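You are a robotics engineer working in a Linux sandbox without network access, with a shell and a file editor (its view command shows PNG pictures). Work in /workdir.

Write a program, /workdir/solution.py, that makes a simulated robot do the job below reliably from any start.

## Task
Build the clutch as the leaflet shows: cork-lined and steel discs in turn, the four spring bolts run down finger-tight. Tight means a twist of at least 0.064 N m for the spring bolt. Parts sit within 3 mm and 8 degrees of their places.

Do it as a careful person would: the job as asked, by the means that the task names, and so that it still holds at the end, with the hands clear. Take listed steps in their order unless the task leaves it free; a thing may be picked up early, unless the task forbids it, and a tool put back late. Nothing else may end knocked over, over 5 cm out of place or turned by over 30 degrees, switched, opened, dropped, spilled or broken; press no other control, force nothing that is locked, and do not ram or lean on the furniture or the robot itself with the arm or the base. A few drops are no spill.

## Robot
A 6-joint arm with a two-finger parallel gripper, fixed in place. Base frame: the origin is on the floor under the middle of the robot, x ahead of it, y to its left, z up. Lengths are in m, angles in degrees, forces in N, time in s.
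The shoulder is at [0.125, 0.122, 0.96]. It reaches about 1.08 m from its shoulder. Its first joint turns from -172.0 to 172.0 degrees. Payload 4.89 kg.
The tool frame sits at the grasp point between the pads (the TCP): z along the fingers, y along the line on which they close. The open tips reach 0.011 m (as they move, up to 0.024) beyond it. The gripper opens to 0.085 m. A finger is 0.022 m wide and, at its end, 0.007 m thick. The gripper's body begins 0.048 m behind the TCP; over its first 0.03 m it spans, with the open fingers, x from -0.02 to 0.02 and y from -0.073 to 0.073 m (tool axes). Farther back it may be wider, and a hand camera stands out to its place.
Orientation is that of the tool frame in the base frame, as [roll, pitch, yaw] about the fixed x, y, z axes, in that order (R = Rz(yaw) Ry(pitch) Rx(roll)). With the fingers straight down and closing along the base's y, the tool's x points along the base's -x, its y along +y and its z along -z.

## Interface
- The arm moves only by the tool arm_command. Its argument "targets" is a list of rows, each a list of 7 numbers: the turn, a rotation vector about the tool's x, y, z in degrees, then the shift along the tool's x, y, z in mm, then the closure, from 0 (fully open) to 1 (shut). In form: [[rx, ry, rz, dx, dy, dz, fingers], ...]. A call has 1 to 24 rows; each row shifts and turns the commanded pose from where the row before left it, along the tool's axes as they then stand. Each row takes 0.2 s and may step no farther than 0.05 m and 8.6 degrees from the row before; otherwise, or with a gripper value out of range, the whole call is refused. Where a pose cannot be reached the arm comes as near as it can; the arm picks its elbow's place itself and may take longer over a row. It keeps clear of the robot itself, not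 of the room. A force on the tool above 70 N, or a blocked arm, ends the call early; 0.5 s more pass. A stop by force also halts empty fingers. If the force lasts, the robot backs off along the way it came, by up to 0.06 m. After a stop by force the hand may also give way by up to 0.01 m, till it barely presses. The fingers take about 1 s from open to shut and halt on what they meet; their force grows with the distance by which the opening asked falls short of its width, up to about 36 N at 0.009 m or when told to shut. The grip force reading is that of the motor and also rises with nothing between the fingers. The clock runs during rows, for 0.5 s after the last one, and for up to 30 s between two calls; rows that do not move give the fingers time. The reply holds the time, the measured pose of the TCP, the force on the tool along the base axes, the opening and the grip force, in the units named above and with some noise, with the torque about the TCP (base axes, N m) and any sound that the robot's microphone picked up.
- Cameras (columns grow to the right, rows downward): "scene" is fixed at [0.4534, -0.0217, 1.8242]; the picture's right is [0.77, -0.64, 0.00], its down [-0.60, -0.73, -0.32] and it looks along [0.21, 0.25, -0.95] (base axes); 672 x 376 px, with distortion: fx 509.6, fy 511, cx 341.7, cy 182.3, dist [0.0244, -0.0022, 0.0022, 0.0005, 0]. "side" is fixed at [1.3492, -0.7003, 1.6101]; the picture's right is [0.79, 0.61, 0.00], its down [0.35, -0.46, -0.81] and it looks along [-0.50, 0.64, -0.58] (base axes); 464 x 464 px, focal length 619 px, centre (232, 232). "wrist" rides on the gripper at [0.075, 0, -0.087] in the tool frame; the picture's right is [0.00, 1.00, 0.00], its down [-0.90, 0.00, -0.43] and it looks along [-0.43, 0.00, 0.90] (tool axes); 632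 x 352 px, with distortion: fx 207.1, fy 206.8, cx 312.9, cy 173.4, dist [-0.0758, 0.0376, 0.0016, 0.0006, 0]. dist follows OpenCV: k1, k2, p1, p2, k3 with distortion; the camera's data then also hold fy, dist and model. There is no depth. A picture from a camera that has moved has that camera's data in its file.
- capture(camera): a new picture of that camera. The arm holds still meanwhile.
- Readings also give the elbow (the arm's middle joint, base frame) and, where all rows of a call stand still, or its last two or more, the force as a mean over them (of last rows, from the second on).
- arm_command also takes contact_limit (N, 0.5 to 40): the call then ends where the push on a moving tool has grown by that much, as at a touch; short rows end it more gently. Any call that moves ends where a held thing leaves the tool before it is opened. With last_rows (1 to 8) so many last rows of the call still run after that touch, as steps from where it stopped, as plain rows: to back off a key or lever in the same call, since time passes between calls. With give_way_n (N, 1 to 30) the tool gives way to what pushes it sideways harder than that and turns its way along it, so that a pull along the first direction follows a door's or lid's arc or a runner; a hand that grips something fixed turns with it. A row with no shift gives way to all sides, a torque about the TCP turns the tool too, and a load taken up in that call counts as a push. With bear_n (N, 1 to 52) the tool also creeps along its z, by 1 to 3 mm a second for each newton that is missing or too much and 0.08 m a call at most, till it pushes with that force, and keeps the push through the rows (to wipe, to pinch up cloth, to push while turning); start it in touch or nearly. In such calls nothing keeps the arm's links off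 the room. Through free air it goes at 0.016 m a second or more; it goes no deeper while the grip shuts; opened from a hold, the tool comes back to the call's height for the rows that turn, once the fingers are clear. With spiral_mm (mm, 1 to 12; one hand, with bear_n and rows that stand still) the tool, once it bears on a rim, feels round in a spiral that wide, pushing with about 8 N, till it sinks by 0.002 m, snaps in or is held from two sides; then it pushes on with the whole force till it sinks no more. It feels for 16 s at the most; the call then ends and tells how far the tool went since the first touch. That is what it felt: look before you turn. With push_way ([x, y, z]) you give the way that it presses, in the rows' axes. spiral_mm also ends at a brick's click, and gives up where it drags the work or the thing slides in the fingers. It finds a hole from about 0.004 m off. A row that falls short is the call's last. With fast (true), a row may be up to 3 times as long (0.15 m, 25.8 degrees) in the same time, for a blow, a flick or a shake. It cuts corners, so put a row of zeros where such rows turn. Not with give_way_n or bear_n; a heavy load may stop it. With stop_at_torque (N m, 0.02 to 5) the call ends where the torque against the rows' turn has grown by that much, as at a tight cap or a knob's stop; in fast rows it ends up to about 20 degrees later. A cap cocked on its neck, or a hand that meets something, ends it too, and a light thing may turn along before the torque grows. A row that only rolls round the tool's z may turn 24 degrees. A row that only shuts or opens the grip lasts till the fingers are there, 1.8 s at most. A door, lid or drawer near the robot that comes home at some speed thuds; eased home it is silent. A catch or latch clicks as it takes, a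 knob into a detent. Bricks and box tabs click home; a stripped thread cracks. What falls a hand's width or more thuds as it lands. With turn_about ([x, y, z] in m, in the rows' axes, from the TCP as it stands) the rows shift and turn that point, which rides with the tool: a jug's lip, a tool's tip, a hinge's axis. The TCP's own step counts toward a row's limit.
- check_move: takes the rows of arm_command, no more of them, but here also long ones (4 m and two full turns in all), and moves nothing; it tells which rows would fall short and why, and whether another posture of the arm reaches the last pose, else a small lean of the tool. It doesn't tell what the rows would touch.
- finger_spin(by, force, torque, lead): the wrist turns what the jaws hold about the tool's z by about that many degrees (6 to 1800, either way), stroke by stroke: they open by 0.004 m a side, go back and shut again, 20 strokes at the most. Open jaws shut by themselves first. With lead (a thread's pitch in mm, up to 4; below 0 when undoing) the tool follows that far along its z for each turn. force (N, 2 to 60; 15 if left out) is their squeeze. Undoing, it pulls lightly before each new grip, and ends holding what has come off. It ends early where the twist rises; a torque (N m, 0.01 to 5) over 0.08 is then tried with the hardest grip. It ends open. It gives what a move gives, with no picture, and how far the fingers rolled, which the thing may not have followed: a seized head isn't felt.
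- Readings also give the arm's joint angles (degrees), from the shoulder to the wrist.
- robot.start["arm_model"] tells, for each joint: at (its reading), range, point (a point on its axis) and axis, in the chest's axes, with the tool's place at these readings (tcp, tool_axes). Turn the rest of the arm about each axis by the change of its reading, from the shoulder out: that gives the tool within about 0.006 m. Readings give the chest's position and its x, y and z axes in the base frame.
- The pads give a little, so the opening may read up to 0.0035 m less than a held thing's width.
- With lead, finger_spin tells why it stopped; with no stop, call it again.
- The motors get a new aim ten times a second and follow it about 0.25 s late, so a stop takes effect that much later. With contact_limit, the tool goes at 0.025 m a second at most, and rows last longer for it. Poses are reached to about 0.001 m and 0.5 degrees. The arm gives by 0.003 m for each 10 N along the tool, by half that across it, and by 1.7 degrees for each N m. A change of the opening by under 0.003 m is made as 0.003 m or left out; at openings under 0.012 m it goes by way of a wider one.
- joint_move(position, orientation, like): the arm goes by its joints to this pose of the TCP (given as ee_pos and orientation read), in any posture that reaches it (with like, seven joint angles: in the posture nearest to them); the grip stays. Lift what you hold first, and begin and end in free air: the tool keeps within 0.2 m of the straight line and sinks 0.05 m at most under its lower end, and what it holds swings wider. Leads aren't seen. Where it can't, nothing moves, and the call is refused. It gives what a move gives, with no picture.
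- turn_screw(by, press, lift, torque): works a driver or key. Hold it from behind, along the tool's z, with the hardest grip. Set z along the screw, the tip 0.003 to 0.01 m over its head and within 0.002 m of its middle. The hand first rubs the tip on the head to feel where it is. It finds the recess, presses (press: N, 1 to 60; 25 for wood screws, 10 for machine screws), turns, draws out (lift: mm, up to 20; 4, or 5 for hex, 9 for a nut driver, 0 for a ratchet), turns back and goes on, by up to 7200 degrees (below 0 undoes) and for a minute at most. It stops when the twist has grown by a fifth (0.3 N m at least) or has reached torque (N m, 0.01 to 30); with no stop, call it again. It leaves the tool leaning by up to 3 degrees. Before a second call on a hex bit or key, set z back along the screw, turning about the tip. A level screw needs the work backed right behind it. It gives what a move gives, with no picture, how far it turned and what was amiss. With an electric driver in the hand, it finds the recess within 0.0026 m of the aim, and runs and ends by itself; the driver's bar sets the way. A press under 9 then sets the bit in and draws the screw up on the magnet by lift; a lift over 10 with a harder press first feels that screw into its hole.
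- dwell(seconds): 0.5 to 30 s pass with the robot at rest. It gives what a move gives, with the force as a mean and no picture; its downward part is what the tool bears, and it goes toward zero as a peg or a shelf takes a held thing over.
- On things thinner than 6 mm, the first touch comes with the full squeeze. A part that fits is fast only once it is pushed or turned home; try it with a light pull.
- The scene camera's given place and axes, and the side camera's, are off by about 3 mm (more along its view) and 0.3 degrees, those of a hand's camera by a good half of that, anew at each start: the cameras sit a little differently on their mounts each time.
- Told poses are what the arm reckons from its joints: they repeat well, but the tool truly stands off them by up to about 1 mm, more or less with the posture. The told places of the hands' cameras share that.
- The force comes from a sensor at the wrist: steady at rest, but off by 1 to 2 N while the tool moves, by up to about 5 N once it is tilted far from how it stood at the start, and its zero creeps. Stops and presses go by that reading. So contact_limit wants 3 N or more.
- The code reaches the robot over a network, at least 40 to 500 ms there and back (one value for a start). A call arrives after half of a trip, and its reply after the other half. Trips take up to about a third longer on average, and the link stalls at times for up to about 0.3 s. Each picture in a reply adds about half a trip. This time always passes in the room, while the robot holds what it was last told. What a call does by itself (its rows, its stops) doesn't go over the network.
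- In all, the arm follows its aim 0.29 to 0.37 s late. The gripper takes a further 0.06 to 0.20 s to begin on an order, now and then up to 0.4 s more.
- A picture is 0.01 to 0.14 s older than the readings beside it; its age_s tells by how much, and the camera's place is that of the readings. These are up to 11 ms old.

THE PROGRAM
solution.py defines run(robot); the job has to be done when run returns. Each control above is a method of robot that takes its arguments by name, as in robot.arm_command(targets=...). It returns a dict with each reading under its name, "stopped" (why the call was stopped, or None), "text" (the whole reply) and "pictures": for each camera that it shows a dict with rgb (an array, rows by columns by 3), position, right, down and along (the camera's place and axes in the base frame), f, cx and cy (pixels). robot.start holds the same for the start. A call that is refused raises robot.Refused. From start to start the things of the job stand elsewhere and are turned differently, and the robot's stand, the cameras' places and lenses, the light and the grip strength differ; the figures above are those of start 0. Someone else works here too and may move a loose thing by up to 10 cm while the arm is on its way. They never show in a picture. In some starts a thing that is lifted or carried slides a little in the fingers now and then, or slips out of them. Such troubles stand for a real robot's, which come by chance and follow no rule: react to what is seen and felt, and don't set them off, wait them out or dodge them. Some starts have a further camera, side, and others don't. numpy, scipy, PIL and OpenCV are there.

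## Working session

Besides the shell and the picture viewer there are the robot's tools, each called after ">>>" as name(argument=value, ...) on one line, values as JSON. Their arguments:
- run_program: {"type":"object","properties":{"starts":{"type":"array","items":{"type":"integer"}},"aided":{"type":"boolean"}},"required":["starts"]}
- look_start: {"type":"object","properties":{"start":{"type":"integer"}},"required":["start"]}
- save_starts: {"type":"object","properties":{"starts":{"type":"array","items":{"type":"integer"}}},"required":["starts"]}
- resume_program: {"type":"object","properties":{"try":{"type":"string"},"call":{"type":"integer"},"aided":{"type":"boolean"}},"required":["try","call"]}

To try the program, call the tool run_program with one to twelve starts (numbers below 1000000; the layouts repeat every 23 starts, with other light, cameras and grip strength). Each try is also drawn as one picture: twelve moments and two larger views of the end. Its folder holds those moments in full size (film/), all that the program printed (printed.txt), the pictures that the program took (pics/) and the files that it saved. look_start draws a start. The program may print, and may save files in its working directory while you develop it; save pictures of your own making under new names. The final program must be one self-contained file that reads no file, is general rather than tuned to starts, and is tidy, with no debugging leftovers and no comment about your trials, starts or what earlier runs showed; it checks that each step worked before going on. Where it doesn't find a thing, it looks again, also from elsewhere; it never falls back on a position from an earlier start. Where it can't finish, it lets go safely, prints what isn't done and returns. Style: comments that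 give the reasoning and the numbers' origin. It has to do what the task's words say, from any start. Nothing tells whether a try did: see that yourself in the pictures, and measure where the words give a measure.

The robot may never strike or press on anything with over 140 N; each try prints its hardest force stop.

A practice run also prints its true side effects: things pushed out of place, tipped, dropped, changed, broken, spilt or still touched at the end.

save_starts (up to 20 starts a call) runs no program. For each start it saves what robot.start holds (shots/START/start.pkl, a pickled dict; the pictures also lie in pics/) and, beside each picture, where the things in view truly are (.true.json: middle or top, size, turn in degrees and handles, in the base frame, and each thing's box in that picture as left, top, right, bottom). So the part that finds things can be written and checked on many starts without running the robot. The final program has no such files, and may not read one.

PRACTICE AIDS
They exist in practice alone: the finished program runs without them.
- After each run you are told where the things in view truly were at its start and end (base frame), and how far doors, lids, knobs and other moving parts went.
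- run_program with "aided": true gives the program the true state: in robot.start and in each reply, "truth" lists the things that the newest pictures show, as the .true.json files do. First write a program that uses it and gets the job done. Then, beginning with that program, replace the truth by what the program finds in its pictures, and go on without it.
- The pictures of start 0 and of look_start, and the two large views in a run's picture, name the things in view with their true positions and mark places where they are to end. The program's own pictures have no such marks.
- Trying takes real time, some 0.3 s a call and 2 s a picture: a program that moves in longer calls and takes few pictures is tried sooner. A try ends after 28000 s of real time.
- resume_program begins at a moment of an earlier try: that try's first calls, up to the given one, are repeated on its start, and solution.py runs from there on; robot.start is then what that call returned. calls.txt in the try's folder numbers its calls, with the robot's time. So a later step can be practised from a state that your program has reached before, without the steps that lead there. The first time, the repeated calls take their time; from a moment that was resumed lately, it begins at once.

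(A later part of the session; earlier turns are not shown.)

```bash
cd /workdir/dev; cat s9_discs.py s4_discs.py
```

```text
# ---------------------------------------------------------------- laying the discs into the basket

class DiscGrip:
    """A way to hold a disc: the tool's pose in a frame at the disc's middle, whose x points away from the hand."""

    def __init__(self, kind, merit, roll=None, lean=0.0):
        self.by_faces, self.merit = roll is None, merit
        if self.by_faces:  # between two tabs, the tips reaching in to the lining's inner edge
            self.angles, self.width, self.opening = kind.plain, kind.thickness, 16 * MM
            self.tool = frame_zx((-69 * MM, 0, 0), EX, EY)
        else:  # across the ring at a tab or tooth; leaning, the pads reach down with a corner
            self.angles, self.width = np.arange(0, 360, kind.period), kind.reach - kind.inner + 0.5 * MM
            self.opening = self.width + 8 * MM
            tips = level((self.width / 2 - kind.reach, 0, -kind.thickness / 2), roll) @ turn(EY, -lean)
            self.tool = pads_at(tips, self.width) @ shift(x=PAD_HALF_WIDTH if lean else 0)

    @classmethod
    def all(cls, kind):
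        """Upright pads, whose tips are rounded, ride up over the 2 mm edge of a steel disc."""
        leans = [(0.25, 48.0), (-0.2, 0.0)] if kind is CORK else [(0.25, 48.0)]
        return [cls(kind, 0.9)] + [cls(kind, merit, roll, lean) for merit, lean in leans for roll in (90, 270)]

    def frames(self, pose):
        return [pose @ turn(UP, angle) @ turn(EX, flip) for angle in self.angles for flip in (0, 180)]


class DiscLayer(Handler):
    """Carries the discs from the rack into the basket and sees each one onto its seat."""

    def in_slot(self, kind, slot):
        """The pose of the disc in this slot, seen from the rack's open end; None if the slot is empty."""
        guess = self.rack @ shift(slot * RACK_PITCH, 0, RACK_CENTRE) @ turn(EY, -90) @ turn(UP, kind.plain[0])
        outward = azimuth(self.rack[:3, 0] * (1 if kind is STEEL else -1))
        views = [self.look(guess[:3, 3] + 15 * MM * UP, 0.19, outward + side, 42) for side in (-25, 25)]
        views = [view for view in views if view is not None]
        if not views:
            return None

        def leaning(poses):
            return 0.3 * np.abs(poses[:, 2, 2]) + 5 * np.abs(poses[:, 2, 3] - guess[2, 3])

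        pose, match = kind.fit(views, guess, (1 * MM, 3 * MM, 4 * MM, 2, 1, kind.period / 3), None, leaning, self.bench + RACK_TOP)
        off = as_six(inverse(guess) @ pose)
        if DEBUG: DEBUG('rack', slot, round(float(match), 2), (off * [1e3, 1e3, 1e3, 57, 57, 57]).round(1))
        if match < 0.15 or np.linalg.norm(off[:3]) > 12 * MM:
            return None
        self.rack = moved(self.rack, (pose - guess)[:3, 3] * (1, 1, 0) / 2)
        spin = wrap(np.degrees(off[5]), kind.period)  # the fit is good to 2 degrees, the rack holds a disc truer than that
        return pose @ turn(UP, -spin) if abs(spin) < 3 else pose

    def find_stray(self, kind):
        """Searches the bench for a disc that was not there at first, and measures its pose from close by."""
        for aside in (0, 60, -60):
            self.arm.open_to(FULL_OPENING)
            views, fits = self.overview(aside), []
            for guess, strength in kind.candidates(views, self.first_views, self.kit):
                seeing = self.nearest_seeing(views, guess[:3, 3], 4)
                if seeing and np.linalg.norm(apply(inverse(self.kit), guess[:3, 3]) - (0, 0, 0.045)) > 15 * MM:
                    pose, match = kind.fit(seeing, guess, (4 * MM, 4 * MM, 4 * MM, 6, 6, kind.period / 2), count=240)
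                    fits.append((match + 0.3 * strength, pose))
            match, pose = max(fits, key=lambda fit: fit[0], default=(0, None))
            if DEBUG: DEBUG('stray', np.round([fit[0] for fit in fits], 2))
            if match > 0.17:
                self.loose.append(Thing(kind, pose))
                yaw = azimuth(pose[:3, 2] * np.sign(pose[2, 2])) if tilt_of(pose) > 20 else self.toward_robot(pose[:3, 3])
                close = [self.look(pose[:3, 3], 0.19, yaw + side, 30, leeway=40) for side in (-70, 0, 70)]
                views = [view for view in close if view is not None] or self.nearest_seeing(views, pose[:3, 3], 4)
                self.loose.pop()
                pose, match = kind.fit(views, pose, (2 * MM, 2 * MM, 2 * MM, 2, 2, kind.period / 3))
                if DEBUG: DEBUG(' close', round(float(match), 2), (apply(inverse(self.kit), pose[:3, 3]) * 1000).round(1), round(tilt_of(pose)))
                if match > 0.12:
                    return pose
        raise GiveUp(f"a {kind.name} has gone astray and is not to be found")

    def disc_grasps(self, kind, pose):
        """Grips with their frames: those with room first, and of these the ones by the faces and nearest to the plumb line."""
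        solids, found = self.solids(), []
        for grip in DiscGrip.all(kind):
            for disc in grip.frames(pose):
                tool = disc @ grip.tool
                joints = self.kinematics.solve(tool)
                if joints is not None and tool[2, 2] < 0.1:
                    room = self.room([tool @ shift(z=-back) for back in (2.5 * MM, 0.015, 0.035)], grip.opening, solids)
                    turning = abs(joints[5] - self.arm.joints[5]) / 3600
                    found += [(min(room / (3 * MM), 1) + grip.merit - 0.5 * tool[2, 2] - turning, grip, disc)] if room > 0.5 * MM else []
        return [entry[1:] for entry in sorted(found, key=lambda entry: -entry[0])]

    def take_disc(self, kind, pose, skip=0):
        """Grips the disc and lifts it clear; returns the grip, or None if the fingers missed it."""
        arm = self.arm
        grasps = self.disc_grasps(kind, pose)
        if not grasps:
            raise GiveUp(f"the fingers have no room at a {kind.name}")
        grip, disc = grasps[skip % len(grasps)]
        tool, self.loose = disc @ grip.tool, self.loose + [Thing(kind, pose)]
        start = tool @ shift(z=-0.035)
        arm.open_to(grip.opening)
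        self.travel(start)
        self.loose.pop()
        arm.settle(start, lambda now: np.abs((inverse(start) @ now)[:2, 3] * (1, 0.5)).max(), 0.4 * MM)
        touched = arm.line(tool @ shift(z=0 if grip.by_faces else 4 * MM), step=6 * MM, contact_limit=4)
        off = (inverse(tool) @ arm.pose)[:3, 3]
        if off[2] > -4 * MM:
            if touched and not grip.by_faces:  # the tips catch so low an edge only while they bear on its support
                arm.line(arm.aim @ shift(z=1.5 * MM))
            arm.open_to(0)
        if DEBUG: DEBUG('take', grip.by_faces, round(tool[2, 2], 2), arm.width, (off * 1000).round(1))
        if not max(grip.width - 3.5 * MM, 1 * MM) < arm.width < grip.width + 2 * MM:
            arm.open_to(grip.opening)
            arm.line(start, step=8 * MM)
            return None
        self.held, arm.holding = Thing(kind, inverse(grip.tool @ frame(off * (1, 0, 1)))), True
        self.load = place_spheres(self.held.pose, kind.spheres())
        self.lift_disc(pose)
        return grip

    def lift_disc(self, pose):
        """Lifts the disc by the freest way. A steel one is tipped over at once: should it drop upright, it would roll."""
        arm, axis = self.arm, pose[:3, 2] * np.sign(pose[2, 2])
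        spheres, solids = place_spheres(arm.pose, self.load), self.solids()
        ways = [unit(UP - 0.99 * axis[2] * axis)]  # up in its own plane, as out of a slot
        ways += [UP, -arm.pose[:3, 2], axis] if tilt_of(pose) < 70 else []
        way = max(ways, key=lambda way: 2 * MM * way[2] + sum(
            min(clearance(spheres + np.r_[way * far, 0], solids), 5 * MM) for far in (0.015, 0.03, 0.045)))
        tipping = []
        if self.held.part is STEEL and tilt_of(pose) > 80:
            out = moved(arm.aim, (self.bench + RACK_TOP + 4 * MM + DISC_RADIUS - pose[2, 3]) * UP)
            edge = frame((*pose[:2, 3], self.bench + RACK_TOP + 4 * MM), self.rack[:3, :3])
            tipping = [moved(edge @ turn(EY, angle) @ inverse(edge) @ out, angle / 5 * MM * UP) for angle in np.arange(0, 43, 8.4)]
        if tipping and self.room(tipping[1:], arm.width, solids, self.load) > 1 * MM:
            stopped = arm.line(moved(tipping[0], -8 * MM * UP), step=10 * MM, contact_limit=15)
            self.check_grip()
            arm.glide([] if stopped else tipping)
        else:
            arm.line(moved(arm.aim, 0.045 * way), step=10 * MM, contact_limit=15)
        self.check_grip()

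    def lay_in(self, kind, grip):
        """Dips the disc's far side between hub and wall, which lines it up, and lets it go.

        At a slope of 15 degrees, and no less, the lower finger clears the wall.
        """
        arm, hold = self.arm, self.held.pose
        discs = [self.kit @ turn(UP, angle) @ shift(1 * MM, 0, 64 * MM) @ turn(EY, 15) @ turn(EX, flip)
                 for angle in grip.angles for flip in (0, 180)]
        solids, tools = self.solids(but=self.basket), [disc @ inverse(hold) for disc in discs]
        tools = [moved(tool, 0.04 * UP) for tool in tools if tool[2, 2] < 0 and self.room([tool], grip.opening, solids) > 8 * MM
                 and self.room([tool], grip.opening, self.posts()) > 1 * MM]
        goal = self.easiest(tools, grip.opening, 0, solids)
        if goal is None:
            raise GiveUp(f"the hand has no room to lay a {kind.name} in")
        self.travel(goal, 12 * MM)
        above, goal = moved(goal, -0.022 * UP), moved(goal, -0.04 * UP)
        arm.line(above)
        arm.settle(above, lambda pose: sideways(pose @ hold, goal @ hold), 0.6 * MM)
        self.check_grip()
        arm.line(goal, step=1.5 * MM, contact_limit=4)
        self.check_grip()
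        if DEBUG: DEBUG('dip', round(azimuth(self.kit[:3, :3].T @ (goal @ hold)[:3, 0])), round((arm.pose - goal)[2, 3] * 1000, 1))
        if grip.by_faces:
            self.forget_load()
            arm.send([moved(arm.aim, 1 * MM * UP), moved(arm.aim, 2 * MM * UP)], closure=1 - 13 * MM / FULL_OPENING)
            arm.line(arm.aim @ shift(z=-0.021), step=3 * MM)
            arm.line(moved(arm.aim @ shift(z=-0.02), 0.04 * UP))
        else:
            self.let_go()

    def press_rim(self, pose, seat):
        """Presses a slanting disc's high side down, one finger between hub and wall and the other outside the basket.

        With its pad's face at a radius of 57.5 mm the finger just clears both the wall and the splines.
        """
        arm, opening, toward = self.arm, 18 * MM, azimuth(-pose[:3, 2] * np.sign(pose[2, 2]))
        tip = apply(self.kit, (57.5 * MM + opening / 2) * heading(toward) + (seat + 8 * MM) * UP)
        tools = [pads_at(level(tip, azimuth(self.kit[:3, 0]) + toward + side), opening) for side in (-90, 90)]
        goal = self.easiest(tools, opening, 3 * MM, self.solids(but=self.basket))
        if goal is None:
            raise GiveUp("the hand has no room to press a disc down")
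        arm.open_to(opening)
        above = moved(goal, (0.08 - seat) * UP)
        self.travel(above, 10 * MM)
        arm.settle(above, lambda now: sideways(now, goal), 0.4 * MM)
        arm.line(goal, step=2 * MM, contact_limit=12)
        if DEBUG: DEBUG('press', round(toward), round((arm.pose - goal)[2, 3] * 1000, 1))
        arm.line(above, step=10 * MM)

    def shuffle(self, kind, pose):
        """Slides and turns a disc that lies on top with both fingertips, till its tabs or teeth find their slots."""
        arm = self.arm
        spin = wrap(azimuth(pose[:3, 0]), kind.period)
        top = self.kit @ frame(pose[:3, 3] + kind.thickness / 2 * UP)
        tools = [pads_at(top @ turn(UP, azimuth(pose[:3, 3]) + side), FULL_OPENING) for side in (0, 180, 30, -30, 150, -150)]
        tools = [tool for tool in tools if self.kinematics.solve(tool, margin=8 + abs(spin)) is not None]
        tool = self.easiest(tools, FULL_OPENING, 3 * MM, self.solids(but=self.basket))
        if tool is None:
            raise GiveUp("the hand has no room to slide a disc")
        self.travel(moved(tool, 0.03 * UP), 10 * MM)
        if arm.line(moved(tool, -3 * MM * UP), step=2 * MM, contact_limit=4):
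            pressing = inverse(top) @ moved(arm.aim, -2 * MM * UP)  # the arm's give turns 2 mm into some 6 N
            centred = self.kit @ shift(z=pose[2, 3] + kind.thickness / 2) @ turn(UP, -spin)
            way = straight(top, centred, 1.5 * MM, 1.5)
            way += [centred @ frame(step) @ turn(UP, twist) for twist in (2, -2, 0) for step in circle(1.5 * MM, 6)]
            arm.send([top @ pressing] + [step @ pressing for step in way], contact_limit=20)
        if DEBUG: DEBUG('shuffle', round(spin, 1), arm.reply['stopped'], round((arm.pose - tool)[2, 3] * 1000, 1), arm.force)
        arm.line(moved(arm.aim, 0.035 * UP), step=10 * MM)

    def see_basket(self, index):
        self.arm.open_to(FULL_OPENING)
        middle, front = apply(self.kit, (0, 0, HUB_TOP)), azimuth(-self.kit[:3, 1])
        views = []
        for distance, side, slant in ((0.16, 0, 0), (0.17, 90, 25)):
            views += filter(None, [self.look(middle, distance, front + side, slant, leeway=90)])
            pose, seated = disc_in_basket(views, self.kit, index) if views else (None, False)
            if seated:
                break
        if DEBUG: DEBUG('see', seated, *([] if pose is None else [(pose[:3, 3] * 1000).round(1), round(tilt_of(pose)), round(azimuth(-pose[:3, 2] * np.sign(pose[2, 2])))]))
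        if DEBUG: self.note(None)
        return pose, seated

    def seat(self, index):
        """Works a disc that is on the basket down to its seat; returns whether it is there, and else its pose if seen."""
        for _ in range(9):
            pose, seated = self.see_basket(index)
            if seated or pose is None or np.linalg.norm(pose[:2, 3]) > 15 * MM:
                break
            if tilt_of(pose) < 7 and pose[2, 3] > HUB_TOP - 2 * MM:
                self.shuffle(PACK[index], pose)
            else:
                self.press_rim(pose, seat_height(index))
        return seated, None if pose is None else self.kit @ pose

    def lay_disc(self, index):
        kind, pose, misses = PACK[index], None, 0
        slot = (min if kind is CORK else max)((slot for slot in self.racked if (slot > 0) == (kind is STEEL)), default=None)
        for _ in range(8):
            if pose is None and slot is not None:  # a disc that slips early drops back into its slot
                self.racked.add(slot)
                pose = self.in_slot(kind, slot)
                self.racked.remove(slot)
            pose = self.find_stray(kind) if pose is None else pose
            try:
                grip = self.take_disc(kind, pose, misses)
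                if grip is None:
                    pose, misses = None, misses + 1
                    continue
                self.lay_in(kind, grip)
            except Lost:
                if DEBUG: DEBUG('LOST')
                self.recover()
            seated, pose = self.seat(index)
            if seated:
                return
        raise GiveUp(f"the {kind.name} will not go onto its seat")


# ---------------------------------------------------------------- seeing discs
# A disc's frame has z along its axis and x through a tab (cork) or a tooth (steel): it fits the basket when it
# lies parallel to the kit's frame, or turned from it by whole periods.

DISC_RADIUS, WALL_RADIUS, SPLINE_RADIUS = 58.3 * MM, 60 * MM, 44 * MM


def arcs(radius, middles, half_angle, count, outward=1):
    """Rows of x, y and the outward normal's x, y along arcs of a circle."""
    angles = np.radians(np.add.outer(middles, np.linspace(-half_angle, half_angle, count))).ravel()
    directions = np.column_stack([np.cos(angles), np.sin(angles)])
    return np.hstack([radius * directions, outward * directions])


def flanks(radius, middles, half_width, outward=1):
    """The same on both sides of tabs or notches."""
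    return np.array([[*(radius * heading(a) + side * half_width * heading(a + 90))[:2], *outward * side * heading(a + 90)[:2]]
                     for a in middles for side in (-1, 1)])


class DiscKind:
    def __init__(self, name, thickness, inner, reach, colour, period, plain, outline, weights):
        self.colour, self.weights = colour, np.float32(weights)
        self.name, self.thickness, self.inner, self.reach, self.period = name, thickness, inner, reach, period
        self.plain = np.arange(plain, 360, period)  # directions in which the rim suits the fingers
        self.outline = np.vstack(outline)

    def features(self, view):
        """Cork stands out by its colour, steel mostly by its brightness."""
        return np.dstack([feature(view.rgb) for feature in (yellowness, blueness, brightness)]) * self.weights

    def middle(self, pose):
        return pose[:3, 3]

    def solids(self, pose):
        return [Solid(pose @ shift(z=-self.thickness / 2), self.reach, self.reach, self.thickness, self.reach, self.inner)]

    def spheres(self):
        middle, half = (self.reach + self.inner) / 2, (self.reach - self.inner) / 2
        return np.vstack([np.column_stack([circle(middle + side * (half - 3 * MM), 48), np.full(48, 3 * MM)]) for side in (-1, 1)])

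    def evidence(self, poses, views, images, floor=0.0):
        """For each pose, how much of the outline is marked by an edge: 0 by chance, 0.15 to 0.4 on a disc.

        In an image with one channel, only edges count on whose inner side the values are higher. What lies under
        the height `floor` is taken to be hidden.
        """
        across, axis = poses[:, :3, :2].transpose(0, 2, 1), poses[:, None, :3, 2]
        points, normals = poses[:, None, :3, 3] + self.outline[:, :2] @ across, self.outline[:, 2:] @ across
        tangents, total = np.cross(axis, normals) * MM, 0
        for view, image in zip(views, images):
            sight = points - view.position
            face = -np.sign((sight * axis).sum(-1))  # the lining shows on the near face
            if self is STEEL:  # bare steel shows best where it stands against what is behind it
                face = face * np.sign((sight * normals).sum(-1))
            edge = points + axis * face[..., None] * self.thickness / 2
            pixels = view.project(edge)
            along = view.project(edge + tangents) - pixels
            step = along[..., ::-1] * (1, -1) / (np.linalg.norm(along, axis=-1, keepdims=True) + 1e-9)
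            step *= np.sign(((view.project(edge + normals * MM) - pixels) * step).sum(-1, keepdims=True))
            rise = read_pixels(image, pixels - step) - read_pixels(image, pixels + step)
            contrast = np.linalg.norm(rise, axis=-1) if image.ndim == 3 else np.maximum(rise, 0)
            total = total + np.nan_to_num(contrast / (contrast + 0.12) - (0.3 if image.ndim == 3 else 0.15))
        shown = points[..., 2] > floor
        return (total * shown).sum(axis=1) / np.maximum(shown.sum(axis=1), 1) / len(views)

    def fit(self, views, guess, spread, images=None, penalty=None, floor=0.0, **effort):
        """The best pose near the guess, `spread` being the doubt in m and degrees along the guess's own axes."""
        images = images or [self.features(view) for view in views]

        def score(rows):
            poses = guess @ nudges(rows)
            return self.evidence(poses, views, images, floor) - (0 if penalty is None else penalty(poses))

        row, value = search(score, np.zeros(6), np.r_[spread[:3], np.radians(spread[3:])], **effort)
        return guess @ nudge(row), value

    def candidates(self, views, earlier, kit, count=6):
        """Rough poses, anywhere and at any slant, of a ring of this colour that the earlier pictures do not show."""
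        def colour_in_space(views):
            colours = [self.colour(*np.moveaxis(wood_relative(view, kit), -1, 0)) for view in views]
            return known_mean([view.sample(points, colour) for view, colour in zip(views, colours)], 1.0)

        def score(poses):
            ring, inside, outside = (poses[:, None, :3, 3] + circle(radius, 24) @ poses[:, :3, :3].transpose(0, 2, 1)
                                     for radius in (51 * MM, 33 * MM, 70 * MM))
            on, within, without = (ndimage.map_coordinates(volume, np.moveaxis(np.abs(places - low), -1, 0) / cell, order=1)
                                   for places in (ring, inside, outside))
            return (on - (within + without) / 2).mean(axis=1) + 20 * np.minimum(ring[..., 2].min(axis=1), 0)

        cell, low = 4 * MM, np.array([-0.55, -0.26, 0.0])
        cells = low + cell * np.moveaxis(np.indices((260, 130, 34)), 0, -1)
        points = apply(kit, cells).astype(np.float32)
        volume = np.maximum(colour_in_space(views) - colour_in_space(earlier), 0)
        random, weight = np.random.default_rng(0), (volume.ravel().astype(float) + 1e-6) ** 4
        on_ring = cells.reshape(-1, 3)[random.choice(weight.size, 80000, p=weight / weight.sum())]
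        poses = nudges(np.hstack([on_ring, Rotation.from_quat(random.normal(size=(len(on_ring), 4))).as_rotvec()]))
        poses[::4] = nudges(np.hstack([on_ring[::4], np.outer(random.uniform(0, 2 * np.pi, len(on_ring[::4])), UP)]))  # lying flat
        poses = poses @ shift(x=-51 * MM)
        scores, found = score(poses), []
        for _ in range(count):
            guess = poses[np.argmax(scores)]
            spread = np.array([4 * MM, 4 * MM, 4 * MM, 0.1, 0.1, 0])
            row, value = search(lambda rows: score(guess @ nudges(rows)), np.zeros(6), spread, count=120, rounds=8)
            found.append((kit @ guess @ nudge(row), value))
            alike = np.abs(poses[:, :3, 2] @ guess[:3, 2]) > 0.95
            scores[alike & (np.linalg.norm((poses - guess)[:, :3, 3], axis=1) < 25 * MM)] = -1
        return found


TABS, TEETH = np.arange(0, 360, 45), np.arange(0, 360, 30)
CORK = DiscKind("cork-lined disc", 3 * MM, 45 * MM, 64 * MM, tan, 45, 22.5, weights=(1, 1, 0.35), outline=[
    arcs(57.4 * MM, TABS + 22.5, 16.9, 4), arcs(47 * MM, TABS + 22.5, 16.9, 4, -1),  # the lining's own edges
    arcs(64 * MM, TABS, 0, 1), flanks(61.5 * MM, TABS, 7 * MM)])
STEEL = DiscKind("steel disc", 2 * MM, 41 * MM, DISC_RADIUS, grey, 30, 0, weights=(0, 1, 1), outline=[
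    arcs(DISC_RADIUS, TEETH, 12, 5), arcs(41 * MM, TEETH, 0, 1, -1), arcs(45 * MM, TEETH + 15, 0, 1, -1),
    flanks(43 * MM, TEETH + 15, 5 * MM, -1)])
PACK = [CORK, STEEL] * 4 + [CORK]  # from the floor up, as the leaflet shows


def seat_height(index):
    return BASKET_FLOOR + sum(kind.thickness for kind in PACK[:index]) + PACK[index].thickness / 2


def tilt_of(pose):
    return np.degrees(np.arccos(min(abs(pose[2, 2]), 1)))


def disc_in_basket(views, kit, index):
    """The pose of this disc of the pack in the kit's frame, None if it is not there, and whether that is its seat.

    A disc that is not on its seat is wedged aslant on the hub, which takes about 10 degrees, or lies on top.
    """
    kind, seat, images = PACK[index], seat_height(index), []
    for view in views:
        # Steel is lighter than the wall's shaded face; the wall's own rim has its light side outward.
        image = kind.features(view) if kind is CORK else brightness(view.rgb)
        if kind is STEEL:
            image[view.cover([apply(kit, np.vstack([circle(SPLINE_RADIUS + MM, 24, z) for z in (HUB_TOP, seat)]))])] = np.nan
        images.append(image)

    def unlikely(poses):
        """By how much the disc would cut into the discs below or into the wall, or hang in the air."""
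        rim = inverse(kit) @ poses @ np.column_stack([circle(DISC_RADIUS, 24), np.ones(24)]).T
        into_wall = np.minimum(np.hypot(rim[:, 0], rim[:, 1]) - WALL_RADIUS - 0.5 * MM, BASKET_TOP - rim[:, 2])
        cutting = np.maximum(seat - 0.5 * MM - rim[:, 2], into_wall).max(axis=1)
        lowest, highest = rim[:, 2].min(axis=1), rim[:, 2].max(axis=1)
        hanging = np.maximum(HUB_TOP - 1 * MM - highest, np.minimum(lowest - seat - 3 * MM, HUB_TOP - 1 * MM - (lowest + highest) / 2) / 3)
        return 0.04 * np.maximum(np.maximum(cutting, hanging), 0) / MM

    home = kind.fit(views, kit @ shift(z=seat), (0.7 * MM, 0.7 * MM, 0, 0, 0, 1), images, count=60, rounds=6)
    guesses = [((seat + HUB_TOP) / 2 + 3 * MM, (MM, MM, 6 * MM, 9, 9, 2)), (BASKET_TOP + 2 * MM, (5 * MM, 5 * MM, 3 * MM, 4, 4, 12))]
    fits = [kind.fit(views, kit @ shift(z=height), spread, images, unlikely, count=300) for height, spread in guesses]
    pose, value = max(fits, key=lambda fit: fit[1])
    cork = tan(*np.moveaxis(wood_relative(views[0], kit), -1, 0))

    def right_colour(pose):
        """Cork shows as about 0.6 and steel as 0, which tells this disc from the one under it."""
        lining = np.nanmean(views[0].sample(apply(pose, circle(53.5 * MM, 72, MM)), cork))
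        if DEBUG: DEBUG('  ring', np.round([home[1], *[f[1] for f in fits], lining], 2))
        return lining > 0.25 if kind is CORK else lining < 0.15

    if home[1] > max(0.85 * value, 0.05) and sideways(home[0], kit) < 2.5 * MM and right_colour(kit @ shift(z=seat)):
        return inverse(kit) @ home[0], True
    return (inverse(kit) @ pose if value > (0.17 if kind is CORK else 0.1) and right_colour(pose) else None), False
```

```bash
cd /workdir/dev; cat s7_survey.py; cat sum.sh step.sh stops.sh seeds.py
```

```text
# ---------------------------------------------------------------- finding out where everything stands

class Thing:
    """A loose part, where it was last seen."""

    def __init__(self, part, pose, match=1.0):
        self.part, self.pose, self.match = part, pose, match

    @property
    def middle(self):
        return self.part.middle(self.pose)

    @property
    def upright(self):
        return self.pose[2, 2] > np.cos(np.radians(12))


class Surveyor(Mover):
    """Finds the kit, what stands round it and the loose parts, and calibrates the hand's camera."""

    def __init__(self, robot):
        super().__init__(robot)
        self.kit = self.leaflet = self.rack = self.block = self.top = None
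        self.racked = set(range(-4, 5))
        self.wanted = {PLATE: 1, BEARING: 1, SPRING: 4, BOLT: 4, PUSH_PIECE: 1}  # the plainest to see come first
        self.loose, self.fitted, self.first_views = [], [], []

    def basket(self):
        foot = self.kit[:3, 3]
        return [Solid.cylinder(foot, GEAR_RADIUS, GEAR_TOP), Solid.cylinder(foot, BASKET_RADIUS, SHAFT_TOP),
                Solid.cylinder(foot, BASKET_RADIUS, BASKET_TOP, 36.5 * MM), *self.posts()]

    def posts(self):
        return [Solid.cylinder(apply(self.kit, post * (1, 1, 0)), 5 * MM, POST_TOP) for post in POSTS]

    def surroundings(self):
        """What stands up from the bench and the base, but for the basket."""
        solids = [Solid(leaflet_sheet(self.leaflet) @ shift(y=0.1, z=-0.015), LEAFLET_HALF, 0.1, LEAFLET_LENGTH + 0.015),
                  Solid(self.rack, *RACK_HALF, RACK_TOP)]
        solids += [Solid.cylinder(apply(self.kit, corner), 7.5 * MM, BASE_TOP + 5 * MM) for corner in BASE_SCREWS]
        solids += [Solid(self.rack @ shift(slot * RACK_PITCH - 4 * MM, 0, RACK_CENTRE) @ turn(EY, 90), *[64 * MM] * 2, 8 * MM, 64 * MM)
                   for slot in self.racked]
        return solids + ([] if self.block is None else [Solid(self.block, *BLOCK_HALF, BLOCK_TOP)])

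    def solids(self, but=None):
        if self.rack is None:  # nothing is known yet but that the leaflet is the tallest thing on the bench
            return [Solid(frame((0, 0, self.bench)), 2, 2, 0.265)]
        parts = [solid for thing in self.loose + self.fitted if thing is not but for solid in thing.part.solids(thing.pose)]
        return [Solid(self.kit, *BASE_HALF, BASE_TOP), *([] if but == self.basket else self.basket()), *self.surroundings(), *parts]

    def toward_robot(self, point):
        return azimuth(self.kinematics.shoulder - point)

    def find_kit(self):
        """Looks for the blue base from afar, with the arm swung aside where it hides it, and confirms it from above."""
        self.arm.open_to(FULL_OPENING)
        self.arm.line(self.raised(self.arm.aim, self.bench + 0.36))
        home = self.arm.joints
        for aside in (0, 40, -40, 80, -80):
            if aside:
                self.travel(self.kinematics.pose(home + (aside, 0, 0, 0, 0, 0)))
            views = [self.capture(camera) for camera in self.robot.start["pictures"]]
            guesses = sorted((found for view in views for found in base_candidates(view, self.bench)), key=lambda f: -f[0])
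            for _, guess in guesses[:3]:
                above = self.look(guess[:3, 3], 0.45, self.toward_robot(guess[:3, 3]), leeway=90)
                for _, kit in base_candidates(above, self.bench) if above else []:
                    if np.linalg.norm(kit[:3, 3] - guess[:3, 3]) < 0.06:
                        faces_robot = (kit[:3, 3] - self.kinematics.shoulder) @ kit[:3, 1] > 0
                        self.kit = kit if faces_robot else kit @ turn(UP, 180)
                        return above
        raise GiveUp("the clutch basket is nowhere to be seen")

    def survey(self):
        views, scene = [self.find_kit()], self.capture("scene")
        ahead = azimuth(self.kit[:3, 1])
        views += [view for side in (-90, 90) if (view := self.look(apply(self.kit, (0, 0.1, 0)), 0.45, ahead + side, leeway=60))]
        self.leaflet, match = find_leaflet(views + [scene], self.kit)
        if match < 0.15:
            raise GiveUp("the leaflet, which the arm has to keep clear of, is not to be made out")
        self.rack, match = find_rack(views, self.kit)
        if match < 0.03:
            raise GiveUp("the rack of discs is not to be made out")
        self.calibrate()
        views = self.first_views = self.overview()
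        self.top = bench_top(views, self.kit)
        self.block, match = find_block(views, self.kit)
        if match < 0.35:
            raise GiveUp("the block with the holes is not to be made out")
        self.take_stock(views)

    def calibrate(self):
        """Views from all round fix the camera's mount across the tool; near, far and slanting ones fix it along it."""
        views, front = [], azimuth(-self.kit[:3, 1])
        for distance, side, slant in [(0.17, 90, 12), (0.16, 135, 15), (0.17, 45, 40), (0.25, 0, 12), (0.16, 0, 0),
                                      (0.17, -45, 40), (0.17, -90, 12), (0.16, -135, 15)]:
            view = self.look(apply(self.kit, (0, 0, POST_TOP)), distance, front + side, slant)
            if view is not None:
                match, kit = match_posts(view, self.kit)
                if match > 0.6:
                    views.append(view)
                    self.kit = kit
        if len(views) < 4:
            raise GiveUp("the four posts of the hub are not to be made out")
        self.mount, self.kit, error = calibrate(views, self.kit)
        if error > 0.6:
            raise GiveUp("the pictures of the hub do not agree with each other")
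        self.bench = self.kit[2, 3]
        for fixture in (self.leaflet, self.rack):
            fixture[2, 3] = self.bench

    def overview(self, aside=0.0):
        """Pictures of the whole bench from so near that a bolt is some 15 pixels across."""
        front, along = azimuth(-self.kit[:3, 1]) + aside, np.arange(-0.36, 0.37, 0.18)
        places = [(u, -0.1, 12) for u in along] + [(u, 0.12, 20) for u in along[::-1]]
        views = [self.look(apply(self.kit, (u, v, 0)), 0.27, front, slant, leeway=120) for u, v, slant in places]
        return [view for view in views if view is not None]

    def supports(self, point):
        """The heights of what may carry a part near this point."""
        tops = [Solid(self.kit, *BASE_HALF, BASE_TOP), Solid(self.block, *BLOCK_HALF, BLOCK_TOP), Solid(self.rack, *RACK_HALF, RACK_TOP)]
        outside = [top.distance(np.array([*point[:2], self.bench + top.height])) for top in tops]
        return [self.bench] + [self.bench + top.height for top, out in zip(tops, outside) if out < 6 * MM]

    def recognise(self, part, views, point, reach, **effort):
        """The best fit of the part near the point, of all the ways in which it can rest there."""
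        images, rests = [part.images(view, self.kit) for view in views], part.rests()
        ways = [(level((*point[:2], height)), rest) for height in self.supports(point) for rest in rests]
        ways += [(level(hole - part.stem * UP), rests[0]) for hole in apply(self.block, BLOCK_HOLES)
                 if part.stem and np.linalg.norm((hole - point)[:2]) < reach]
        return Thing(part, *max((part.fit(views, images, *way, reach, **effort) for way in ways), key=lambda fit: fit[1]))

    @staticmethod
    def nearest_seeing(views, point, count):
        seeing = [view for view in views if np.isfinite(view.sample(point)).all()]
        return sorted(seeing, key=lambda view: np.linalg.norm(view.position - point))[:count]

    def take_stock(self, views):
        """Finds the parts that are still wanted: spots of their colour, confirmed by their outline."""
        views = [view.without(self.basket() + self.surroundings()) for view in views]
        self.loose = []
        for part, count in self.wanted.items():
            patch = Patch(self.kit @ shift(z=min(part.length / 2, 12 * MM)), 0.55, 0.28, 2 * MM)
            allowed, tried = self.top.distance(patch.points) < -5 * MM, []
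            found = spots(views, [part.images(view, self.kit)[1] for view in views], patch, part.radius, count + 4, allowed)
            for strength, point in found if count else []:
                if strength > 0.1 and all(np.linalg.norm((point - thing.middle)[:2]) > 15 * MM for thing in self.loose + tried):
                    seeing = self.nearest_seeing(views, point, 3)
                    tried += [self.recognise(part, seeing, point, 12 * MM, count=72, rounds=8)] if seeing else []
            tried.sort(key=lambda thing: -thing.match)
            for thing in tried:
                apart = all(np.linalg.norm(thing.middle - other.middle) > 12 * MM for other in self.loose)
                if thing.match > 0.2 and apart and sum(other.part is part for other in self.loose) < count:
                    self.loose.append(thing)
            if DEBUG: DEBUG(part.name, [(round(float(t.match), 2), *(apply(inverse(self.kit), t.middle) * 1000).round().astype(int).tolist(), round(np.degrees(np.arccos(np.clip(t.pose[2, 2], -1, 1))))) for t in tried])
            views = [view.without([solid for thing in self.loose if thing.part is part for solid in part.solids(thing.pose)])
                     for view in views]
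#!/bin/bash
# one line per start: how it ended, with the troubles met
for d in /workdir/runs/$1*; do echo "## $(basename $d): $(grep -E '^==' $d/out.txt | tail -1 | cut -c1-30) | $(grep -E '^(END|DONE)' $d/out.txt | cut -c1-150) | lost at: $(awk '/^==/{s=$2} /^LOST/{printf s" "}' $d/out.txt) press $(grep -c '^press ' $d/out.txt) shuffle $(grep -c '^shuffle' $d/out.txt) spiral $(grep -c '^ spiral' $d/out.txt)"; done
#!/bin/bash
# step.sh run_startN from [to]
awk -v a=$2 -v b=${3:-$2} '/^==/{s=$2} s!="" && s>=a && s<=b' /workdir/runs/$1/out.txt | sed -E 's/stopped in row [0-9]+: //; s/the force on the tool changed by as much as was asked/TOUCH/; s/; the commanded pose (now lies on the row.s line, as far along as the tool got|is now the measured one)//; s/the twist at the wrist rose to the torque asked for/TIGHT/; s/array//g; s/ +/ /g' | cut -c1-${4:-170}
#!/bin/bash
# kinds of stops other than touches
for d in /workdir/runs/$1*; do grep -n "stopped" $d/calls.log | grep -v "changed by as much as\|twist at the wrist" | sed -E 's/\{.*joint angles: (\[[^]]*\]).*chest axes: [^;]*;/\1/' | cut -c1-230 | sed "s/^/$(basename $d) /" | head -${2:-4}; done
from common import *
def groups(pattern,steps):
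    out=[]
    for d in sorted(glob.glob('/workdir/runs/'+pattern)):
        for n in steps:
            last=None
            for f in sorted(glob.glob(f'{d}/c*_s{n}.pkl')):
                p=load(f)
                if 'see_basket' not in p['who']: continue
                V=view(f); top=np.linalg.norm((V.position-V.kit[:3,3])[:2])<.03
                if top or last is None: last=dict(run=os.path.basename(d),n=n,views=[],T=None); out.append(last)
                last['views'].append(f)
                T=[(apply(inverse(V.kit),t['centre'])*1000,t['tilt']) for t in p['truth'] if 'disc' in t['name'] and np.hypot(*apply(inverse(V.kit),t['centre'])[:2])<.06]
                if T: last['T']=max(T,key=lambda t:t[0][2])
    return out
if __name__=='__main__':
    G=groups('0[34][1358]_start*',range(9)); pickle.dump(G,open('/tmp/G.pkl','wb'))
    import collections
    def lab(g):
        if g['T'] is None: return None
        z=g['T'][0][2]-seat_height(g['n'])*1000
        return 'seated' if abs(z)<1.3 and g['T'][1]<3 else 'absent' if z<0 else 'up'
    for g in G: g['lab']=lab(g)
    pickle.dump(G,open('/tmp/G.pkl','wb'))
    print(collections.Counter((g['n']%2,g['lab']) for g in G))
    ims=[]
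    for run,n,k in (('041_start42',1,0),('041_start42',1,1),('038_start29',3,0),('041_start39',0,1)):
        g=[g for g in G if g['run']==run and g['n']==n][k]; print(g['T'])
        for f in g['views']:
            V=view(f); ims.append(crop(V,apply(V.kit,(0,0,.05)),95,1.7))
    tile(ims,4)
```

```bash
cd /workdir/dev; ./step.sh 041_start43 11 11 150 | head -50; ./step.sh 041_start43 16 19 150 | head -90
```

```text
== 11 the pressure plate 78 780 68
inspect pressure plate [0.71 0.58 0.62] [270.9 15.7 10. ] 1.0
take pressure plate there 0.49 None width 31.0 0.0319 err [-0.3 -0.3 -0.5 -3.5 0. -3.5]
insert pressure plate True [ 0.6 -0.6 33.4] [ 2.1 -1.2 -1.3]
 spiral [ 0.3 -4.3 35. ] [ 6.1 -2.3 5. ]
LOST 845.1 [ 240. -120. 43.]
inspect pressure plate [-0.06 -0.12 -0.11] [266. 13.1 14.6] -0.94
inspect pressure plate [-0.08 -0.11 -0.09] [264.3 13.8 14.6] -0.94
pressure plate [(0.56, 263, -148, 10, 0), (0.13, 33, -207, 10, 180), (0.12, -536, -189, 15, 160), (0.09, 44, 24, 15, 160), (0.0, -369, -98, 15, 160)]
release bearing []
spring [(0.61, 436, -161, 13, 0), (0.59, 62, -152, 13, 0), (0.57, 19, -158, 13, 0), (0.54, -67, -113, 13, 0), (0.54, -67, -113, 13, 0)]
spring bolt [(0.51, 112, 16, 10, 108), (0.46, 134, -152, 10, 108), (0.39, 430, 41, 7, 68), (0.37, 418, 40, 10, 108), (0.13, 460, 293, 10, 108), (0.11,
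push piece []
inspect pressure plate [0.6 0.55 0.54] [ 262.5 -148.2 10. ] 1.0
take pressure plate there 0.43 None width 31.0 0.0319 err [-0.3 -0. 0.2 1.7 -1.7 4.7]
insert pressure plate True [-0.1 -0.1 27.3] [0.3 0.5 0. ]
 spiral [-0.5 2.5 24.2] [-1.5 -0.2 4.7]
insert pressure plate True [ 0.4 -0.2 -1.2] [ 0.4 -0.6 -0.2]
inspect pressure plate [0.63 0.55 0.6 ] [ 240.2 -119.8 10. ] 1.0
take pressure plate there 0.48 None width 31.0 0.0319 err [-0.1 0.2 -0.2 1.7 1.7 -0.1]
insert pressure plate True [ 0.2 0.4 25.4] [ 0.1 0.1 -1.5]
 spiral [-0.8 -0.6 0.4] [0.6 0.8 0.6]
sees pressure plate 0.4 0.4
 T (([ 0.7, -1.3, 67.4]), 0)
== 16 spring bolt 1 131 1186 95
inspect spring bolt [0.42 0.32 0.48] [ 134.3 -151.6 10. ] -0.32
take spring bolt there 0.45 None width 18.0 0.0188 err [-0.1 -0.1 0.2 -1.3 -3.5 1.3]
inspect spring bolt [0.49 0.42 0.5 ] [ 119.9 -120. 7.4] 0.38
hole [0.97 0.84]
take spring bolt there 0.48 None width 12.0 0.012 err [ 0.2 0.1 -0.8 -2.5 0. 2.7]
insert spring bolt True [ 0.1 0.1 16.1] [-0.1 0.3 0.6]
 spiral [-0.9 0.3 -0.6] [-0.7 -0.3 0.7]
take spring bolt there 0.48 None width 12.0 0.012 err [ 0.1 -0.1 -0.4 1.7 -0. 0. ]
insert spring bolt True [ 0.1 -0.3 0.4] [-0.6 0.2 -0.8]
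 spin 1010.0 7.3 0.0188 None
 spin 1010.0 0.4 0.0188 None
 spin 209.0 -0.3 0.0188 TIGHT
 spin 1.0 -0.0 0.0193 TIGHT
 head -0.6
sees spring bolt 0.6 1.0
== 17 spring bolt 2 143 1480 101
inspect spring bolt [0.59 0.49 0.59] [112.1 16.2 10. ] -0.32
haul [ 0. 0. -1.]
take spring bolt there 0.56 None width 18.7 0.0171 err [ 0.4 0.1 0.5 3.5 -0. -0. ]
inspect spring bolt [0.46 0.42 0.46] [145. -88.2 10. ] -0.32
take spring bolt there 0.43 None width 18.0 0.0188 err [-0.1 -0.8 -0.2 -2. 3.5 -0.8]
inspect spring bolt [0.44 0.42 0.52] [151.7 -90.1 7.4] 0.38
hole [0.97 0.83]
take spring bolt there 0.48 None width 12.0 0.012 err [-0.3 -0.1 -0.2 -0.3 0. -2. ]
insert spring bolt True [ 0.5 -0.7 18.2] [0. 0.3 0.9]
 spiral [-1.8 0.6 1.1] [ 1. -0.6 0.8]
take spring bolt there 0.48 None width 12.0 0.012 err [ 0.2 -0. -0.7 0. 0. 1.7]
insert spring bolt True [ 0.2 -0.5 1.7] [-0.6 0.6 -0.2]
 spiral [ 0.4 -0.7 0.2] [0. 0.8 0.2]
 spin 1030.0 4.7 0.0188 None
 spin 1030.0 0.4 0.0188 None
 spin 132.0 -0.1 0.0188 TIGHT
 spin 9.0 -0.0 0.0207 TIGHT
 head -0.8
sees spring bolt 0.54 1.0
== 18 spring bolt 3 159 1812 110
inspect spring bolt [0.51 0.44] [420.2 41.1 10. ] -0.32
haul [ 0.68 -0.18 -0.71]
take spring bolt there 0.44 None width 18.1 0.0056 err [ 0. -0.2 -0.7 1. 0. 2.5]
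inspect spring bolt [0.39 0.4 0.38] [ 242.8 -116. 10. ] -0.32
take spring bolt there 0.53 None width 18.0 0.0188 err [ 0.3 0.2 -0.2 -0.8 -1.7 2.5]
inspect spring bolt [0.47 0.44 0.48] [ 241.7 -119.1 7.4] 0.38
hole [0.98 0.83]
take spring bolt there 0.42 None width 12.0 0.012 err [-0. -0. -0.3 0.7 -1.7 -4.9]
insert spring bolt True [ 0. 0. -0.1] [-0.4 0.2 0.5]
take spring bolt there 0.48 None width 12.0 0.012 err [-0.3 0.2 -0.2 1.7 1.7 1.7]
insert spring bolt True [ 0.1 -0.8 0.3] [-0.3 0.1 1.2]
 spin 1030.0 4.5 0.0188 None
 spin 1030.0 -0.3 0.0188 None
 spin 81.0 -0.4 0.0188 TIGHT
 spin 1.0 -0.3 0.0188 TIGHT
 head -0.8
sees spring bolt 0.59 0.5
== 19 spring bolt 4 174 2130 118
inspect spring bolt [0.03 0.17] [469.8 29. 10. ] -0.32
inspect spring bolt [0.09 0.33] [472.6 65.4 10. ] -0.32
pressure plate []
release bearing []
spring []
spring bolt [(0.17, 463, 287, 10, 108), (0.06, 89, 71, 13, 0), (0.0, -50, 31, 13, 0), (-0.06, 29, 144, 14, 180), (-0.11, -142, 117, 7, 68)]
push piece []
pressure plate []
release bearing []
spring []
spring bolt []
push piece []
pressure plate []
release bearing []
spring []
spring bolt [(0.27, 460, 280, 10, 108)]
push piece []
END GiveUp('no spring bolt is to be found') 
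```

```bash
cd /workdir/dev; ./step.sh 041_start37 7 7 150 | head -30; cat kl.py; grep -n "^49[0-9]\.\|^48[5-9]\." ../runs/041_start37/calls.log | cut -c1-420 | head -12
```

```text
== 7 disc 8 of the pack (steel disc) 54 474 54
rack 1 0.36 [ 0.4 0.1 0.5 -0.1 -0. -1. ]
take True -1.0 0.0019 [-0.3 0.3 0.3]
LOST
 ring [0.05 0.26 0.17 0. ]
 ring [0.05 0.15 0.18 0.21]
see False
 T [ 0.9 -0.1 49.1] 0 150
rack 1 0.35 [ 0.2 0.2 0.9 0.4 -0.2 2.4]
take True -1.0 0.0019 [-0.3 0.4 0.1]
dip 150 1.3
 ring [0.12 0.14 0.14 0. ]
 ring [0.14 0.15 0.14 0. ]
see True [-1.2 -0. 53.5] 0 -180
 T [ 0.2 0.6 54.1] 0 151
# kl.py run_startN tag [from] [n]: calls in the kit frame
from common import *
import re
d='/workdir/runs/'+sys.argv[1]; kit=load(sorted(glob.glob(d+'/c*.pkl'))[-1])['kit']; K=inverse(kit)
L=[l for l in open(d+'/calls.log') if l.split()[1]==sys.argv[2]]; a=int(sys.argv[3]) if len(sys.argv)>3 else 0
for i,l in list(enumerate(L))[a:][:int(sys.argv[4]) if len(sys.argv)>4 else 99]:
    g=lambda k:json.loads(re.search(k+r': (\[[^\]]*\]|[-0-9.]+)',l).group(1))
    R=K[:3,:3]@Rotation.from_euler('xyz',g('orientation'),degrees=True).as_matrix()
    tail=' '.join(re.findall(r'(stopped[^;]*|heard[^;]*)',l)).replace('the force on the tool changed by as much as was asked','TOUCH').strip()
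    print(i,l.split('|')[0].replace('arm_command','').replace(sys.argv[2],'').replace("'contact_limit': ",'cl'),(apply(K,g('ee_pos'))*1000).round().astype(int),R[:,2].round(2),np.round(g('contact_force')).astype(int),g('grip_width'),tail[:70])
177:488.3 s7 arm_command {} rows 21 | time: 488.3; ee_pos: [0.4626, 0.3927, 0.9227]; orientation: [179.9, -0.1, -135.1]; contact_force: [-0.4, 0.3, 0.5]; wrist_torque: [-0.05, -0.05, 0.03]; grip_width: 0.0156; grip_force: 0.0; joint angles: [30.4, 15.3, 0.0, 106.2, 121.4, 89.9, -14.5]; elbow: [0.1531, 0.0631, 1.37]; joints allow a turn about the tool's z of: [190.0, -160.0]; chest position: [0.0, 0.0001, 0.96]; chest
178:490.4 s7 arm_command {'contact_limit': 4} rows 6 | time: 490.4; ee_pos: [0.4628, 0.3928, 0.8875]; orientation: [179.8, -0.1, -135.1]; contact_force: [0.3, -0.1, 1.1]; wrist_torque: [0.02, 0.06, 0.02]; grip_width: 0.0156; grip_force: 0.1; joint angles: [30.4, 18.1, 0.0, 108.5, 126.5, 89.9, -14.5]; elbow: [0.1699, 0.0729, 1.364]; joints allow a turn about the tool's z of: [190.0, -160.0]; chest position: [0.0, 0.00
179:491.8 s7 arm_command {} rows 1 | time: 491.8; ee_pos: [0.4628, 0.3927, 0.8875]; orientation: [179.9, -0.1, -135.1]; contact_force: [0.3, 0.1, 1.0]; mean force: [0.23, -0.12, 1.0]; wrist_torque: [-0.05, -0.01, 0.02]; grip_width: 0.0019; grip_force: 24.3; joint angles: [30.4, 18.1, 0.0, 108.6, 126.6, 89.9, -14.5]; elbow: [0.1699, 0.0729, 1.364]; joints allow a turn about the tool's z of: [190.0, -160.0]; chest posi
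180:493.4 s7 arm_command {'contact_limit': 15} rows 3 | time: 493.4; ee_pos: [0.4623, 0.3926, 0.911]; orientation: [179.8, -0.1, -135.1]; contact_force: [-0.1, 1.0, -0.8]; wrist_torque: [-0.14, 0.01, 0.03]; grip_width: 0.0019; grip_force: 23.4; joint angles: [30.4, 16.2, 0.0, 107.1, 123.1, 89.9, -14.5]; elbow: [0.1591, 0.0661, 1.368]; joints allow a turn about the tool's z of: [190.0, -160.0]; chest position: [0.0, 0
181:495.1 s7 arm_command {} rows 6 | time: 495.1; ee_pos: [0.491, 0.3636, 0.9139]; orientation: [148.1, 0.1, -134.8]; contact_force: [0.3, -1.0, 1.7]; wrist_torque: [-0.01, -0.11, -0.02]; grip_width: 0.0; grip_force: 24.2; joint angles: [14.7, 20.2, 0.0, 102.2, 104.9, 62.9, -34.8]; elbow: [0.2, 0.0431, 1.3591]; joints allow a turn about the tool's z of: [210.0, -140.0]; chest position: [0.001, -0.0009, 0.9601]; chest
182:497.0 s7 arm_command {'contact_limit': 15} rows 3 | time: 497.0; ee_pos: [0.4877, 0.3665, 0.9436]; orientation: [148.9, 0.0, -134.8]; contact_force: [-0.4, 0.1, -0.4]; wrist_torque: [0.01, -0.02, 0.01]; grip_width: 0.0; grip_force: 24.1; joint angles: [15.1, 17.8, 0.0, 100.4, 101.3, 63.5, -34.1]; elbow: [0.1839, 0.041, 1.3651]; joints allow a turn about the tool's z of: [210.0, -140.0]; chest position: [-0.0001, 
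183:499.2 s7 arm_command {} rows 1 | time: 499.2; ee_pos: [0.4877, 0.3665, 0.9436]; orientation: [148.9, 0.0, -134.7]; contact_force: [0.1, 0.0, -0.3]; mean force: [-0.11, -0.08, -0.38]; wrist_torque: [0.0, 0.03, 0.03]; grip_width: 0.0852; grip_force: 0.1; joint angles: [15.1, 17.8, 0.0, 100.3, 101.3, 63.5, -34.1]; elbow: [0.1839, 0.041, 1.3651]; joints allow a turn about the tool's z of: [210.0, -140.0]; chest posit
```

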